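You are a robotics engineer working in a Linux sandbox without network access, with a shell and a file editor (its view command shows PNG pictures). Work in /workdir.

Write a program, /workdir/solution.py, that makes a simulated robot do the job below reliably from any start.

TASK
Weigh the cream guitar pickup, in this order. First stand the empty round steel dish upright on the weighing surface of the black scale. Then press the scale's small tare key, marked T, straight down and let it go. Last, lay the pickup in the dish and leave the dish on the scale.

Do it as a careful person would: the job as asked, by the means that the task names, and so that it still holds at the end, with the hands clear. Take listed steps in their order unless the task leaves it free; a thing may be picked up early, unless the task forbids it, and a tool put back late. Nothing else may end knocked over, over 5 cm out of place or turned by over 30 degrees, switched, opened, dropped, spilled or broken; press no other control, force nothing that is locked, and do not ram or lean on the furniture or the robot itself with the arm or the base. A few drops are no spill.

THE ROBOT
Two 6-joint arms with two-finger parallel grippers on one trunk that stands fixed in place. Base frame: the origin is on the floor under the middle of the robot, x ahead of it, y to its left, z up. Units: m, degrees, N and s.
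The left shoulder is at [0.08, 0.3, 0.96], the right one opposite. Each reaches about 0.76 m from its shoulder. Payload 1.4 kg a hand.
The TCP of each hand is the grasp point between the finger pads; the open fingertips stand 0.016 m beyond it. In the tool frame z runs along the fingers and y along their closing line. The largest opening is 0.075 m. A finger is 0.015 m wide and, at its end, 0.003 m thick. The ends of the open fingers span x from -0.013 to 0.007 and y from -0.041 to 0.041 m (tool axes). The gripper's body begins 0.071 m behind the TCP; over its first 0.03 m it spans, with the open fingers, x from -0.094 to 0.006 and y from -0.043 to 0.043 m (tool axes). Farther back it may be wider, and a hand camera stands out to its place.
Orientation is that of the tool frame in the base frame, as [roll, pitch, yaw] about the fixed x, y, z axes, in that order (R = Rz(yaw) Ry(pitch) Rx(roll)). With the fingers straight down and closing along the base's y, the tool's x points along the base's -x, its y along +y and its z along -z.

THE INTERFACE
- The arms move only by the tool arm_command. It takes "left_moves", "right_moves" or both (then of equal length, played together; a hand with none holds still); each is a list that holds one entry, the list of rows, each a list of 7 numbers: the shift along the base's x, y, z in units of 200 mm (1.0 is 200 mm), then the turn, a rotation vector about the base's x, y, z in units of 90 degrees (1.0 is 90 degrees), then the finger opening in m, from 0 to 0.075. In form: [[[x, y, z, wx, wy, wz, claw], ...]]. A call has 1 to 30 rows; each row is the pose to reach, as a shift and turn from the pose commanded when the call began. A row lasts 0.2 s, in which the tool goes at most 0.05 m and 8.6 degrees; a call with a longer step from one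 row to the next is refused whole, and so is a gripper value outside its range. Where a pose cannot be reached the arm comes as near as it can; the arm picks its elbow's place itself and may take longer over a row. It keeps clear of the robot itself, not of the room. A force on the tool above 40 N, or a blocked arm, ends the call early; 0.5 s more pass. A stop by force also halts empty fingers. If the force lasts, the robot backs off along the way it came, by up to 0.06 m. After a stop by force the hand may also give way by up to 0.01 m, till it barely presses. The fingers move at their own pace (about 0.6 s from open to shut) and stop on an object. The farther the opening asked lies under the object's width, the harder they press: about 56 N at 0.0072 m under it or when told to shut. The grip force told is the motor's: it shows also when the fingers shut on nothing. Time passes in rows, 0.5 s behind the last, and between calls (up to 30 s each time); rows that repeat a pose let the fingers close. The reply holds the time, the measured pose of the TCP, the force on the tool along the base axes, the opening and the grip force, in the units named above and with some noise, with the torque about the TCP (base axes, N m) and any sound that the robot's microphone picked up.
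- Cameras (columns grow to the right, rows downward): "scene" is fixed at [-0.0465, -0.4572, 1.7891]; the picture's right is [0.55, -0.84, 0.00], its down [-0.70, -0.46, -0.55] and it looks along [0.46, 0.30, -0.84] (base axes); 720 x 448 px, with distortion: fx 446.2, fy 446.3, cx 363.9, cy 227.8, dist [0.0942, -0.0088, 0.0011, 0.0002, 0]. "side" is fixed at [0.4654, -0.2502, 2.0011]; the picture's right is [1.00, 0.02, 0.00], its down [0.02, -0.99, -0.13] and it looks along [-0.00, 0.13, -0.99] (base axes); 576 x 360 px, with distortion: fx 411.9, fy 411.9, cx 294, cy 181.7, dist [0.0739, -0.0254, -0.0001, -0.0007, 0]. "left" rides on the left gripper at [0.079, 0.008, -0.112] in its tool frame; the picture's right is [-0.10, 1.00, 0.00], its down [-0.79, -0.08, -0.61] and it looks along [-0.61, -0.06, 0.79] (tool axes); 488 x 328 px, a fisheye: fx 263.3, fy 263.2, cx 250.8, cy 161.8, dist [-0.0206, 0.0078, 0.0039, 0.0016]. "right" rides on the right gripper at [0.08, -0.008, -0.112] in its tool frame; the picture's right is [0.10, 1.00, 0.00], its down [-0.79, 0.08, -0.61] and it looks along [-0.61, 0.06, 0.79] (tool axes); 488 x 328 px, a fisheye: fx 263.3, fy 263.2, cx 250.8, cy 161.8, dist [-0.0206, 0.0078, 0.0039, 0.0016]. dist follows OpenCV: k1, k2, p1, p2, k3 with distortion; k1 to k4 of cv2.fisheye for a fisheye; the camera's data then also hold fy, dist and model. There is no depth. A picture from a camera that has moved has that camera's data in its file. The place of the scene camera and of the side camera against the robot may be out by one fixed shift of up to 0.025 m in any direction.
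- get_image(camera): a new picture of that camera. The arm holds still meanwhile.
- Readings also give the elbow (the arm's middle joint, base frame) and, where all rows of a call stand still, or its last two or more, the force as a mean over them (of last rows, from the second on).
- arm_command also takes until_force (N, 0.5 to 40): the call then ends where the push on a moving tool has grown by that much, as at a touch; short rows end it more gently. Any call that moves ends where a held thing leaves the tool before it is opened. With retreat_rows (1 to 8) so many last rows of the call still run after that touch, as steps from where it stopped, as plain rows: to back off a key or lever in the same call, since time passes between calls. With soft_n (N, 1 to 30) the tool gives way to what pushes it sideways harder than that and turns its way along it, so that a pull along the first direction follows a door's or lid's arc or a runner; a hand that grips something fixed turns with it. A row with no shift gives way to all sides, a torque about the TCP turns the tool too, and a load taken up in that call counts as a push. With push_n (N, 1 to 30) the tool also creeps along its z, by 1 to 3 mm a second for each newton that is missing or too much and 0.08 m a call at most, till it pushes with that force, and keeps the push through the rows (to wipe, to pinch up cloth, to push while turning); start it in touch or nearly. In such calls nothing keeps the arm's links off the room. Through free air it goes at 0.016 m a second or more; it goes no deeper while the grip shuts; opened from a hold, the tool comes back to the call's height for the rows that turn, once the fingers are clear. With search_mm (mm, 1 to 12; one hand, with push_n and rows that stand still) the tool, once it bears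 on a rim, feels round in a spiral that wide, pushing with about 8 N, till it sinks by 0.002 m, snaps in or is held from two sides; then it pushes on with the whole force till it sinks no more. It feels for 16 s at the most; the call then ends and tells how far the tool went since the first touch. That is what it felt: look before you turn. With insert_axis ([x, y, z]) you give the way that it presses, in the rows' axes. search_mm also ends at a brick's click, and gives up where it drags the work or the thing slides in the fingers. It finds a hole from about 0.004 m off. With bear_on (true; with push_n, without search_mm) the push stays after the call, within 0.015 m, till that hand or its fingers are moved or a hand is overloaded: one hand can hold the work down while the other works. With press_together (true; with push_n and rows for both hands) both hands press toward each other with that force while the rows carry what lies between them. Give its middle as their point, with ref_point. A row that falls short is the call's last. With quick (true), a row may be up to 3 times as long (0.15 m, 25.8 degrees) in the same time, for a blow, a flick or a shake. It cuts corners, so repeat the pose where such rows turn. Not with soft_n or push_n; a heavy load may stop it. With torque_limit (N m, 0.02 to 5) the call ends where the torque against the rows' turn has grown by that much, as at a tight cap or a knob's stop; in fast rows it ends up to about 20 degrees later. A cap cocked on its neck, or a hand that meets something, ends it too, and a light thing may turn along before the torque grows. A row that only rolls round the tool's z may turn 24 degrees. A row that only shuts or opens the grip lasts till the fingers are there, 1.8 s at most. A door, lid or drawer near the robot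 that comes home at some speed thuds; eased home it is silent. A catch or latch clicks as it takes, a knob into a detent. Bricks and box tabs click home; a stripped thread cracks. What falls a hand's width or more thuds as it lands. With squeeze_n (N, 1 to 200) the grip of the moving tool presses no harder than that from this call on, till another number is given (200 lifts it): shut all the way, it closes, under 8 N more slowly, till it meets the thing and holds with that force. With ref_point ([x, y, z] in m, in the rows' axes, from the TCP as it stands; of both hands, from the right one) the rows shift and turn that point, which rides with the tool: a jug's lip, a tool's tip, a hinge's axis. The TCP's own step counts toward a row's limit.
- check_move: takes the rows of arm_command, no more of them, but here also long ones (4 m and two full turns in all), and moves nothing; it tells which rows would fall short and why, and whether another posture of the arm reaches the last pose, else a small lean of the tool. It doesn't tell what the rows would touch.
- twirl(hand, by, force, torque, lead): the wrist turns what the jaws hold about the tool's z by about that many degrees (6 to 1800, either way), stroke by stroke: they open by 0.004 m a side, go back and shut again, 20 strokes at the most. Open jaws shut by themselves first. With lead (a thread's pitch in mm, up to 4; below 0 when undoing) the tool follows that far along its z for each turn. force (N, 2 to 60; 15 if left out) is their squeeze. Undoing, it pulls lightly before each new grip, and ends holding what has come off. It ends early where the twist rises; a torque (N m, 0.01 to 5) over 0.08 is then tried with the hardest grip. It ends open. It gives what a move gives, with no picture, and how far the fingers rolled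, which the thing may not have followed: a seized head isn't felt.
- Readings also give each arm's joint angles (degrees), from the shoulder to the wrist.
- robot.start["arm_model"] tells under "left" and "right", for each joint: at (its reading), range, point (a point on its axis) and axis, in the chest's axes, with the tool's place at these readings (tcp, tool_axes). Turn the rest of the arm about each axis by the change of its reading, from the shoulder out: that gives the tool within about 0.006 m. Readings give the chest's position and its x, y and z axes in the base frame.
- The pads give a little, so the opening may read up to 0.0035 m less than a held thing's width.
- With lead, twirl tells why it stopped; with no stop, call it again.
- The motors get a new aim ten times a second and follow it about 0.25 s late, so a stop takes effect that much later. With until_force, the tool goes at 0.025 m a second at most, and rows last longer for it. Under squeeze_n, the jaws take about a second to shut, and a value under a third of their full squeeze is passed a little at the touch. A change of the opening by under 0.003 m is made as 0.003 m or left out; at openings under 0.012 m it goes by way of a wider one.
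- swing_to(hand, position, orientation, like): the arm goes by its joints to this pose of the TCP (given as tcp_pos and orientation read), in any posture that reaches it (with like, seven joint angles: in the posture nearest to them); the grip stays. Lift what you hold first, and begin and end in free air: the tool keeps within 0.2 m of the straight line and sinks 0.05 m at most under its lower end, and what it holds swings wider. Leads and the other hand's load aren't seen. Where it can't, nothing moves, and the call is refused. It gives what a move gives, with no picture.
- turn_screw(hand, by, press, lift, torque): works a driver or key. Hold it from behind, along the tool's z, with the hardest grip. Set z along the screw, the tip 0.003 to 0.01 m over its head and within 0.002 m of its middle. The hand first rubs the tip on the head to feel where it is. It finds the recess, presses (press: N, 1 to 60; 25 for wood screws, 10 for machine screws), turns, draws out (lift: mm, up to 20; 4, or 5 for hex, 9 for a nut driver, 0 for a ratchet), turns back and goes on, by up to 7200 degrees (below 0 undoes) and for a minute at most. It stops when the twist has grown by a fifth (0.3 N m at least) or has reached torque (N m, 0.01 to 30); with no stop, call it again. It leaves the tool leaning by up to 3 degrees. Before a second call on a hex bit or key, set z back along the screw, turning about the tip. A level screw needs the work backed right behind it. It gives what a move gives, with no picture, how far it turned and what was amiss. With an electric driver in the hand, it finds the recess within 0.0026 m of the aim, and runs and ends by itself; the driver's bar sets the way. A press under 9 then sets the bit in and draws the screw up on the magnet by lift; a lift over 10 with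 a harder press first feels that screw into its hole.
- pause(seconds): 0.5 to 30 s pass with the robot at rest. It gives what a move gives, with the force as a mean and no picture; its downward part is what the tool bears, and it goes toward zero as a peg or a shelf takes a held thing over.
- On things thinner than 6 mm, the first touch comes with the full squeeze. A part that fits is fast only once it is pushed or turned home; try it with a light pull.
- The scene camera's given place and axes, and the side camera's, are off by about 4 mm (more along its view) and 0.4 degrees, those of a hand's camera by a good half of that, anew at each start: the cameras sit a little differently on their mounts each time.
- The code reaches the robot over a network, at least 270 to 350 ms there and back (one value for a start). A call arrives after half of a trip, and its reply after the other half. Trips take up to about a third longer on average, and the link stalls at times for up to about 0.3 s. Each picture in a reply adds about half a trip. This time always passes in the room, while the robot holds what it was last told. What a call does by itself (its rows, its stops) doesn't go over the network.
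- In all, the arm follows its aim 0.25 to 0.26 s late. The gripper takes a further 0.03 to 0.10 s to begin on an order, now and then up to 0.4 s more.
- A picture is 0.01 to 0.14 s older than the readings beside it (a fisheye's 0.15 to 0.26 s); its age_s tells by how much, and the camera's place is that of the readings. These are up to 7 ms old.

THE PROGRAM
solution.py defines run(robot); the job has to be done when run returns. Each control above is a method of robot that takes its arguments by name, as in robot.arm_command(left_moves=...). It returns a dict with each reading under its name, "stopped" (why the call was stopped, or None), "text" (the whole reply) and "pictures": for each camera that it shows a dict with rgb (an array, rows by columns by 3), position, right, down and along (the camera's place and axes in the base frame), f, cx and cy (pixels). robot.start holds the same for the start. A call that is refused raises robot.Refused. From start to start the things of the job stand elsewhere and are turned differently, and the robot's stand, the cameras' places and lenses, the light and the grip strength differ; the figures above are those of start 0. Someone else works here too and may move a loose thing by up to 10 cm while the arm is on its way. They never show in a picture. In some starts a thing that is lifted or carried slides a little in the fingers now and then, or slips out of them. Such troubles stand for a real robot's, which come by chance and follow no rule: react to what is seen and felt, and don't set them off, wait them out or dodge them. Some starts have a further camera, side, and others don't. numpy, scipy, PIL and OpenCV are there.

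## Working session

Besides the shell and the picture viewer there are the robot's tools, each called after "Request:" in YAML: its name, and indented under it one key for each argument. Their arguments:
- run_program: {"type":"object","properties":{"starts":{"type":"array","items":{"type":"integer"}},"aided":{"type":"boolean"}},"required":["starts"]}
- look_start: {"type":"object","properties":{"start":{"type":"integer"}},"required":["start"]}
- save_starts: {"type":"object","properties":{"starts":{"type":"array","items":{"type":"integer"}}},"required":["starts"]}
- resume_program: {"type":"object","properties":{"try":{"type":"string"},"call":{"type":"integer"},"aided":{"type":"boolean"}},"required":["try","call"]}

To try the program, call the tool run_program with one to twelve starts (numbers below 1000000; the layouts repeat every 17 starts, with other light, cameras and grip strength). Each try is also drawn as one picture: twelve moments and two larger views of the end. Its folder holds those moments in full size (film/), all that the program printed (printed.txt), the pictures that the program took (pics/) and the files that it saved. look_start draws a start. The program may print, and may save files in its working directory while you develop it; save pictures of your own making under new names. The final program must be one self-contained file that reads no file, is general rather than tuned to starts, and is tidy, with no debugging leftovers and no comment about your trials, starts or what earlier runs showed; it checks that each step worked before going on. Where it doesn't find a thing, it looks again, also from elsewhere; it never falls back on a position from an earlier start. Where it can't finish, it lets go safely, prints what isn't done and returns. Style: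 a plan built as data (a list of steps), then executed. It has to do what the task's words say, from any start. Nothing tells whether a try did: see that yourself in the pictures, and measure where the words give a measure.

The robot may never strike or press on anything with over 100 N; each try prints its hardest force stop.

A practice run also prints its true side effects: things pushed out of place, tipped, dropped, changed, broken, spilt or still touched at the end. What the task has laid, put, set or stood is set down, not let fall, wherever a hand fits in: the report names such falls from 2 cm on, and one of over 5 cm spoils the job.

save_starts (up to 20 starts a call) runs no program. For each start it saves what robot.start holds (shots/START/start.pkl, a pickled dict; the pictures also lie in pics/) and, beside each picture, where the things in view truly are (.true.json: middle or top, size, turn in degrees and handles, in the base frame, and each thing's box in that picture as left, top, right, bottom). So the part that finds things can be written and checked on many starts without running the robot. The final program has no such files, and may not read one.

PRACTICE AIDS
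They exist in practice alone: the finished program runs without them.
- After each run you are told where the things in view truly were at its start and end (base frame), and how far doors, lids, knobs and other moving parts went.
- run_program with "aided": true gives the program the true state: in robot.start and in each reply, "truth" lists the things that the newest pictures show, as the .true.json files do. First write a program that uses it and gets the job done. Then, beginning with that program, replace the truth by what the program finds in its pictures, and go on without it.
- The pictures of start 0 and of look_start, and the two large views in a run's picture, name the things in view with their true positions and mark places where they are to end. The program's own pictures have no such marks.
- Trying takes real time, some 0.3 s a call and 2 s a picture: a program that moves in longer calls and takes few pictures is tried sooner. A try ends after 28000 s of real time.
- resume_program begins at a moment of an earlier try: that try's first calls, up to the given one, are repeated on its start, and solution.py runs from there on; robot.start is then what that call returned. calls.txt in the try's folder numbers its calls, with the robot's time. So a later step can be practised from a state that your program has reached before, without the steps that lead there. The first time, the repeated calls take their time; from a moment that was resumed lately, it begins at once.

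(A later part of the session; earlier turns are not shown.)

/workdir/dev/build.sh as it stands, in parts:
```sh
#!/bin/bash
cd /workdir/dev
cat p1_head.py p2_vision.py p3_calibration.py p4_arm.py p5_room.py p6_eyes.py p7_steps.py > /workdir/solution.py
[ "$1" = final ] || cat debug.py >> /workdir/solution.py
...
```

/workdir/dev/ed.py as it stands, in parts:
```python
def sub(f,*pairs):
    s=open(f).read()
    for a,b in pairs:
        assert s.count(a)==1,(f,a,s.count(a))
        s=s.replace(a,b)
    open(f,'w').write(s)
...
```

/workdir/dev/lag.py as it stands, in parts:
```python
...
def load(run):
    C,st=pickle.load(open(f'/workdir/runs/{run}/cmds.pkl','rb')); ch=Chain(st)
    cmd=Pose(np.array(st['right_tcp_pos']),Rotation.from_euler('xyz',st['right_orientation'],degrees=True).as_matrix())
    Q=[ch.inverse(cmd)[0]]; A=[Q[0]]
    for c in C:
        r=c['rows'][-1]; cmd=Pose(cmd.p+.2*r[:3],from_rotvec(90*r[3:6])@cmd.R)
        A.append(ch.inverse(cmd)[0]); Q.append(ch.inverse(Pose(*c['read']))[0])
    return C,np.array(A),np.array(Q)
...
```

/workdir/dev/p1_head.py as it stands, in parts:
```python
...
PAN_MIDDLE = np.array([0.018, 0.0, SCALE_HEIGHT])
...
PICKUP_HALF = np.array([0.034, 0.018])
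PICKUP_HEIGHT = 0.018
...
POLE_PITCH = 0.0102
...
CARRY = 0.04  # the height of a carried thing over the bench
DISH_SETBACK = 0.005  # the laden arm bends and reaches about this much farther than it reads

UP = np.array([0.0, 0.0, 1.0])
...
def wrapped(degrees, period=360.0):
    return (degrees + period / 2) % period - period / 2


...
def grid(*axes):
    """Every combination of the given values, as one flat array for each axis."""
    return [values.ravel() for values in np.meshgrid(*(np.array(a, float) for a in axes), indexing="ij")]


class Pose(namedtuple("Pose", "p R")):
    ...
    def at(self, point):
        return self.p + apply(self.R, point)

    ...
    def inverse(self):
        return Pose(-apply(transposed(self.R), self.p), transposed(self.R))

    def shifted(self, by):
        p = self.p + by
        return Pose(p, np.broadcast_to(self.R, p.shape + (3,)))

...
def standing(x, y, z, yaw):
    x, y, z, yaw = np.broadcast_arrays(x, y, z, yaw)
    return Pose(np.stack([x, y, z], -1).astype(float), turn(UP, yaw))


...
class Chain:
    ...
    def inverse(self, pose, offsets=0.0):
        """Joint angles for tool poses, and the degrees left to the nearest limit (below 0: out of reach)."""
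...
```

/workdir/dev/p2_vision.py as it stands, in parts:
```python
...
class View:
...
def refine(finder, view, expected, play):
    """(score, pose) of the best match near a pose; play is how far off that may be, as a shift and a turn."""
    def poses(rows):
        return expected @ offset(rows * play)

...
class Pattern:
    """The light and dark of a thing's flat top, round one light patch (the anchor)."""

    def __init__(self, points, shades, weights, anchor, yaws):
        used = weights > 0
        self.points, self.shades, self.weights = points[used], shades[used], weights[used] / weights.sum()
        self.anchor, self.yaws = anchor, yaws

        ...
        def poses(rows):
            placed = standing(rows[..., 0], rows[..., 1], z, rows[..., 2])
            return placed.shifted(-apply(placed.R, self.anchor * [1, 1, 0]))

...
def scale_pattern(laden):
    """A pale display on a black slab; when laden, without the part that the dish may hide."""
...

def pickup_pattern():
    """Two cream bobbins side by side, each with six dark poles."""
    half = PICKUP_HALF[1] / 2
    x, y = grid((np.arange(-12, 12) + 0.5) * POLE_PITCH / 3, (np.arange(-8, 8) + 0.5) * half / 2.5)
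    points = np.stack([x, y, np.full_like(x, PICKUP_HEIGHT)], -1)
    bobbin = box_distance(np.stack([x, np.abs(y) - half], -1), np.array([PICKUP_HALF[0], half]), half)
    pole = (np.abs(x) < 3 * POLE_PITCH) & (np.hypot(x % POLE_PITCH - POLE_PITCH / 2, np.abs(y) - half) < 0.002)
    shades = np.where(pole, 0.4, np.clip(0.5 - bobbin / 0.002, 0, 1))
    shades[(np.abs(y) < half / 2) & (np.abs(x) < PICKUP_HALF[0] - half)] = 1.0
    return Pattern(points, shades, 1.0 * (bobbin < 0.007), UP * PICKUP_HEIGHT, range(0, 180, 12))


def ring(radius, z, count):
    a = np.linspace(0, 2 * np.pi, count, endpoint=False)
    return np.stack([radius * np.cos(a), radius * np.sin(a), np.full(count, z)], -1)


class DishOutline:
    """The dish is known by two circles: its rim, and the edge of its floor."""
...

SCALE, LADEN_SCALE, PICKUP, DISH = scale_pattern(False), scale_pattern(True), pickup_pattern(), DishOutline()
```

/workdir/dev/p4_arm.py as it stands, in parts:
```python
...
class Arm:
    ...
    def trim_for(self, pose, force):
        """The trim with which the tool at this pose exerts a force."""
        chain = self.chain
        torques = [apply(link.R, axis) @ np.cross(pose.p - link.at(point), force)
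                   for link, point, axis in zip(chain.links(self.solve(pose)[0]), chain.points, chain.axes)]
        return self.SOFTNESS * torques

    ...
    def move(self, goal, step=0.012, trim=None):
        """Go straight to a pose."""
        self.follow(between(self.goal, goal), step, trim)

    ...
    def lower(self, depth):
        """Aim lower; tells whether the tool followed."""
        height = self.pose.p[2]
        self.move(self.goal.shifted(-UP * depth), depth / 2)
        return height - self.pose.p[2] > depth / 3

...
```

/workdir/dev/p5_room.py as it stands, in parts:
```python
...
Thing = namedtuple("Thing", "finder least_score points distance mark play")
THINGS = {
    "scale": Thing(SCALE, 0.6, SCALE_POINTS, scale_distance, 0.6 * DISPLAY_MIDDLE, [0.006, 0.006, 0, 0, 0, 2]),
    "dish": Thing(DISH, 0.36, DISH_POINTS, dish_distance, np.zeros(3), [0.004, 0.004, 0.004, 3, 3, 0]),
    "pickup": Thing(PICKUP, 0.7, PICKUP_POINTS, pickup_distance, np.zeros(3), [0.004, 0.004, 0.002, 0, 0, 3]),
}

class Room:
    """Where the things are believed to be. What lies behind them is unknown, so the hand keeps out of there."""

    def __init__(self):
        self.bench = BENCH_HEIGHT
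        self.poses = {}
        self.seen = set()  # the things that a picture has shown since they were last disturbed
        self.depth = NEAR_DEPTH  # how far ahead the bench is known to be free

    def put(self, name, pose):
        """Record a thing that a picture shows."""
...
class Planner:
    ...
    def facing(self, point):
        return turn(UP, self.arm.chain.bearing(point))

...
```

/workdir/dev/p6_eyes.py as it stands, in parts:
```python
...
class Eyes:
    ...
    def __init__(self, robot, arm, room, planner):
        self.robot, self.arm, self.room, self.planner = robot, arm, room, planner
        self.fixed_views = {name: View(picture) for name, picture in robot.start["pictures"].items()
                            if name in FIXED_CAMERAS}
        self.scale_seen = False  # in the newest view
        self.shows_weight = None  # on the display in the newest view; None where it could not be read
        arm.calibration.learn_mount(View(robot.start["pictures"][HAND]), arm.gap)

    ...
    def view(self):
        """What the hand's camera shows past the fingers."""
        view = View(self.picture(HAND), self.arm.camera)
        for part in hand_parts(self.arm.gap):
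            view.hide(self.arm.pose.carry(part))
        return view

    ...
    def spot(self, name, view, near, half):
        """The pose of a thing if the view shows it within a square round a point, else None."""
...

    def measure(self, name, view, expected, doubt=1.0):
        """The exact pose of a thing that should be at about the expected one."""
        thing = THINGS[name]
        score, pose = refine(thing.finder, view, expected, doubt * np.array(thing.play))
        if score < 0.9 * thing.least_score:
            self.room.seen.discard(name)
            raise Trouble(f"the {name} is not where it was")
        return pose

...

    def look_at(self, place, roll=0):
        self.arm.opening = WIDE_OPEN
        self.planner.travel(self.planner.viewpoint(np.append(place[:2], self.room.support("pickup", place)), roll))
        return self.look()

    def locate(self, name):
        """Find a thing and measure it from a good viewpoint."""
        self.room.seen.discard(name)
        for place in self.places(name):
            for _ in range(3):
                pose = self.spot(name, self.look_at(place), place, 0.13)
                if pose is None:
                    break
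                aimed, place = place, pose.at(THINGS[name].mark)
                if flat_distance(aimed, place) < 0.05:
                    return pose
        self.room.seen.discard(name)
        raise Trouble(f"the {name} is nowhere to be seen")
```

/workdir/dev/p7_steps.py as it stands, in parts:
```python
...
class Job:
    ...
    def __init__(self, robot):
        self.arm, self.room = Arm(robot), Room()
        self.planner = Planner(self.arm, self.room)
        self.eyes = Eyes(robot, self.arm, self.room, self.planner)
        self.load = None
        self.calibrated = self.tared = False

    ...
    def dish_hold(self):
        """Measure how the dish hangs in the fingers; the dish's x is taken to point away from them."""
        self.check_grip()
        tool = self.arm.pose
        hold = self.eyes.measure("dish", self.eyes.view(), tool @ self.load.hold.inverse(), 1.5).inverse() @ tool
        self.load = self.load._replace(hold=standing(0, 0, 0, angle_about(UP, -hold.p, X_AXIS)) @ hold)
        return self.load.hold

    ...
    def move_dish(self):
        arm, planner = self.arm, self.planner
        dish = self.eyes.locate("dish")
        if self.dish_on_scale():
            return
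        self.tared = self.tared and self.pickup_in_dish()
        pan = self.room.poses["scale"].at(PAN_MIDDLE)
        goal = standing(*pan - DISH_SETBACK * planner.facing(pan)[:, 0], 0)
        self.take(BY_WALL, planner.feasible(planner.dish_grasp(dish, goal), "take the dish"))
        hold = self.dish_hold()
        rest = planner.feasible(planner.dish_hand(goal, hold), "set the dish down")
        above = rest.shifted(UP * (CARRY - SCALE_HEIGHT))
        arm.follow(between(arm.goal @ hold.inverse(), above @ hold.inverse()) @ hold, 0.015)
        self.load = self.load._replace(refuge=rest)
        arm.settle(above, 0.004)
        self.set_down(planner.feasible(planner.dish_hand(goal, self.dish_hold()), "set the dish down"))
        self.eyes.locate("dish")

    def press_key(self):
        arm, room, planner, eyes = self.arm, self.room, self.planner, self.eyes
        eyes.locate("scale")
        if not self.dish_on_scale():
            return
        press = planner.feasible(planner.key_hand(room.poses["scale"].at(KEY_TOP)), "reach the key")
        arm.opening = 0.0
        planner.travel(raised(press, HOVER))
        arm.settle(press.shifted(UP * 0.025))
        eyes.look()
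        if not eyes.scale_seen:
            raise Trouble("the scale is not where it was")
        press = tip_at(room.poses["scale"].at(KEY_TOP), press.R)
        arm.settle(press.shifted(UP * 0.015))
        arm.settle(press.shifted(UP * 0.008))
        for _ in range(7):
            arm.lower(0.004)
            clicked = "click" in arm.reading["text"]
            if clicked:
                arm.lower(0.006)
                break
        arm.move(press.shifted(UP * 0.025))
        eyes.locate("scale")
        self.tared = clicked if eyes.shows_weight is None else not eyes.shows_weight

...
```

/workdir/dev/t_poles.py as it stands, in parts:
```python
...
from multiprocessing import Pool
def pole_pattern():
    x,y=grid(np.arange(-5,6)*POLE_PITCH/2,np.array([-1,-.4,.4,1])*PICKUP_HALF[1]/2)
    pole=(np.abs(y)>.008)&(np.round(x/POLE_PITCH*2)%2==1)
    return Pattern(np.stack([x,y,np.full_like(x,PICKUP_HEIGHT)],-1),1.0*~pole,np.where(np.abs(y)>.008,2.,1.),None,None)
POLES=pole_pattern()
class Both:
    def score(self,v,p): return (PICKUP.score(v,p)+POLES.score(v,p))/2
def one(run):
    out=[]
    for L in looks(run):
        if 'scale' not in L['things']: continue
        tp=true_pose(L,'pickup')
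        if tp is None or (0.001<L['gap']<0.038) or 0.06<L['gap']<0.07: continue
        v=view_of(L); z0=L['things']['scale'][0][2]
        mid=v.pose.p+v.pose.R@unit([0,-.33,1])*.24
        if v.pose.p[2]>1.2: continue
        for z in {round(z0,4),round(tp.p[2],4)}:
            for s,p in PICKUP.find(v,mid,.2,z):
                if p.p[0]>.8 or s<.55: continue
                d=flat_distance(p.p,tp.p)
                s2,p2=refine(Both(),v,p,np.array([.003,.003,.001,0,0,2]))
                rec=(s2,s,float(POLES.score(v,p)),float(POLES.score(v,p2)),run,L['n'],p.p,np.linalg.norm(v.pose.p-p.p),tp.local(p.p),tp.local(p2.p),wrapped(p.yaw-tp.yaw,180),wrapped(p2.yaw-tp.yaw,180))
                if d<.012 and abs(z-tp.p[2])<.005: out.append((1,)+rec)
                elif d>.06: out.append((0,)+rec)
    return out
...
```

View /workdir/start0/pics/000_scene.png

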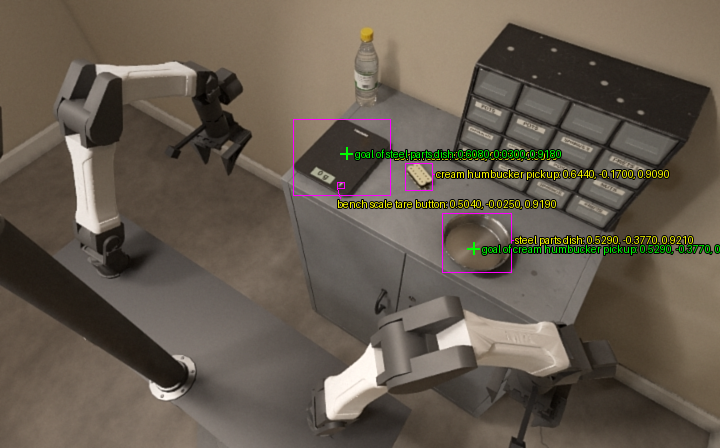

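```bash
cd /workdir/dev; mkdir -p old3; cp p*.py debug.py old3/; cat > /tmp/e1.py <<'EOF'
import sys; sys.path.insert(0,'/workdir/dev')
from ed import *
sub('p2_vision.py',
('''    def __init__(self, points, shades, weights, anchor, yaws):''','''    def __init__(self, points, shades, weights, anchor=None, yaws=None):'''),
('''def pickup_pattern():
    """Two cream bobbins side by side, each with six dark poles."""''','''def bobbin_pattern():
    """The pickup's two cream bobbins side by side, each with six dark poles."""'''),
('''def ring(radius, z, count):''','''def pole_pattern():
    """Only the pickup's twelve poles, against the cream between them."""
    step, y = grid(range(-5, 6), np.array([-1, -0.4, 0.4, 1]) * PICKUP_HALF[1] / 2)
    in_row = np.abs(y) > PICKUP_HALF[1] / 3
    points = np.stack([step * POLE_PITCH / 2, y, np.full_like(y, PICKUP_HEIGHT)], -1)
    return Pattern(points, 1.0 - in_row * (step % 2), 1.0 + in_row)


class PickupFace:
    """The pickup is found by its bobbins; from near by, its poles tell it from other light patches."""

    BOBBINS, POLES = bobbin_pattern(), pole_pattern()

    def score(self, view, poses):
        return (self.BOBBINS.score(view, poses) + self.POLES.score(view, poses)) / 2

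    def find(self, view, middle, half, z):
        hits = self.BOBBINS.find(view, middle, half, z)
        if view.lens.fisheye:
            hits = [refine(self, view, pose, [0.003, 0.003, 0, 0, 0, 2]) for score, pose in hits if score > 0.5]
        return hits


def ring(radius, z, count):'''),
('''scale_pattern(True), pickup_pattern(), DishOutline()''','''scale_pattern(True), PickupFace(), DishOutline()'''))
sub('p5_room.py',
('''np.zeros(3), [0.004, 0.004, 0.004, 3, 3, 0]),''','''np.zeros(3), [0.004, 0.004, 0.002, 0.7, 0.7, 0]),'''),
('''Thing(PICKUP, 0.7,''','''Thing(PICKUP, 0.6,'''),
('''                      "pickup_distance''' if False else '''

class Room:''','''
HANGING_PLAY = [0.006, 0.006, 0.006, 4.5, 4.5, 0]  # of the dish in the fingers


class Room:'''))
sub('p6_eyes.py',
('''    def measure(self, name, view, expected, doubt=1.0):''','''    def measure(self, name, view, expected, play=None):'''),
('''doubt * np.array(thing.play))''','''play or thing.play)'''),
('''        self.scale_seen = False  # in the newest view
''','''        self.rolls = dict.fromkeys(THINGS, 0)  # a thing that was missed is next looked for from another side
        self.scale_seen = False  # in the newest view
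'''),
('''    def look_at(self, place, roll=0):''','''    def look_at(self, place, roll):'''),
('''                pose = self.spot(name, self.look_at(place), place, 0.13)
                if pose is None:
                    break
''','''                pose = self.spot(name, self.look_at(place, self.rolls[name]), place, 0.13)
                if pose is None:
                    self.rolls[name] = wrapped(self.rolls[name] + 40, 120)
                    break
'''))
sub('p7_steps.py',
('''        hold = self.eyes.measure("dish", self.eyes.view(), tool @ self.load.hold.inverse(), 1.5).inverse() @ tool
''','''        dish = self.eyes.measure("dish", self.eyes.view(), tool @ self.load.hold.inverse(), HANGING_PLAY)
        hold = dish.inverse() @ tool
'''),
('''        for _ in range(7):
            arm.lower(0.004)
            clicked = "click" in arm.reading["text"]
            if clicked:
                arm.lower(0.006)
                break
        arm.move(press.shifted(UP * 0.025))
''','''        for _ in range(7):
            arm.lower(0.004)
            clicked = "click" in arm.reading["text"]
            if clicked:
                break
        trim = arm.trim
        arm.move(arm.goal, trim=trim + arm.trim_for(press, -UP * KEY_FORCE))
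        arm.move(press.shifted(UP * 0.025), trim=trim)
'''))
sub('p1_head.py',
('''DISH_SETBACK = 0.005  # the laden arm bends and reaches about this much farther than it reads
''','''KEY_FORCE = 5.0  # added after the click, to take the key all the way down
'''))
sub('p7_steps.py',
('''        pan = self.room.poses["scale"].at(PAN_MIDDLE)
        goal = standing(*pan - DISH_SETBACK * planner.facing(pan)[:, 0], 0)
''','''        goal = standing(*self.room.poses["scale"].at(PAN_MIDDLE), 0)
'''))
EOF
python3 /tmp/e1.py && sed -n 22,36p p5_room.py && ./build.sh && time python3 t_fp.py pickup '013*' '014*' '012*' '011*'
```

```text
def pickup_distance(points):
    return box_distance(points, np.append(PICKUP_HALF, PICKUP_HEIGHT))


# mark: the point to look at; play: how far its pose may be off at a second look, as a shift and a rotation vector
Thing = namedtuple("Thing", "finder least_score points distance mark play")
THINGS = {
    "scale": Thing(SCALE, 0.6, SCALE_POINTS, scale_distance, 0.6 * DISPLAY_MIDDLE, [0.006, 0.006, 0, 0, 0, 2]),
    "dish": Thing(DISH, 0.36, DISH_POINTS, dish_distance, np.zeros(3), [0.004, 0.004, 0.002, 0.7, 0.7, 0]),
    "pickup": Thing(PICKUP, 0.6, PICKUP_POINTS, pickup_distance, np.zeros(3), [0.004, 0.004, 0.002, 0, 0, 3]),
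}

HANGING_PLAY = [0.006, 0.006, 0.006, 4.5, 4.5, 0]  # of the dish in the fingers

1414 /workdir/solution.py
true 212
  0.50 014_start18 77 [610.76  22.22 932.3 ] 0.24
  0.54 014_start32 11 [ 690.76 -161.06  901.5 ] 0.25
  0.54 014_start32 11 [ 690.98 -161.04  901.5 ] 0.25
  0.62 014_start30 39 [ 652.42 -125.49  901.  ] 0.29
  0.65 012_start6 15 [ 680.45 -152.85  901.8 ] 0.37
  0.67 014_start25 40 [ 630.94 -211.07  899.  ] 0.28
  0.69 014_start32 35 [ 690.38 -154.77  901.9 ] 0.30
  0.69 014_start32 15 [ 692.02 -148.66  901.4 ] 0.36
  0.69 014_start32 55 [ 690.5  -154.41  902.9 ] 0.19
  0.72 014_start32 40 [ 688.35 -155.85  902.7 ] 0.32
  0.72 011_start14 73 [ 538.74 -245.57  907.  ] 0.19
  0.72 014_start30 59 [ 654.48 -143.32  904.8 ] 0.19
  0.72 012_start3 16 [ 643.45 -201.08  903.8 ] 0.27
  0.73 014_start18 57 [ 679.87 -206.79  900.3 ] 0.19
false 1513
  0.57 013_start16 36 [552.81 -14.49 902.8 ] 0.21
  0.57 012_start16 36 [553.29 -16.02 902.8 ] 0.21
  0.56 014_start17 84 [474.41  72.41 905.3 ] 0.21
  0.56 011_start16 68 [554.22 -14.89 901.5 ] 0.18
  0.56 014_start17 36 [512.64  26.24 905.1 ] 0.22
  0.56 012_start3 42 [510.88  21.03 904.5 ] 0.22
  0.56 014_start17 82 [458.09  25.12 937.3 ] 0.19
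  0.56 014_start28 41 [507.65  14.76 903.2 ] 0.22
  0.55 011_start14 37 [484.97 -62.34 902.1 ] 0.20
  0.55 013_start16 83 [554.64  -5.91 901.7 ] 0.21
  0.55 014_start30 39 [485.17  28.86 901.  ] 0.20
  0.55 012_start16 292 [554.16  -5.73 902.4 ] 0.21
  0.54 014_start28 80 [458.27  19.47 935.7 ] 0.16
  0.54 012_start3 99 [511.9  17.4 905.1] 0.22
real	3m19.849s
user	5m50.737s
sys	0m0.846s
```

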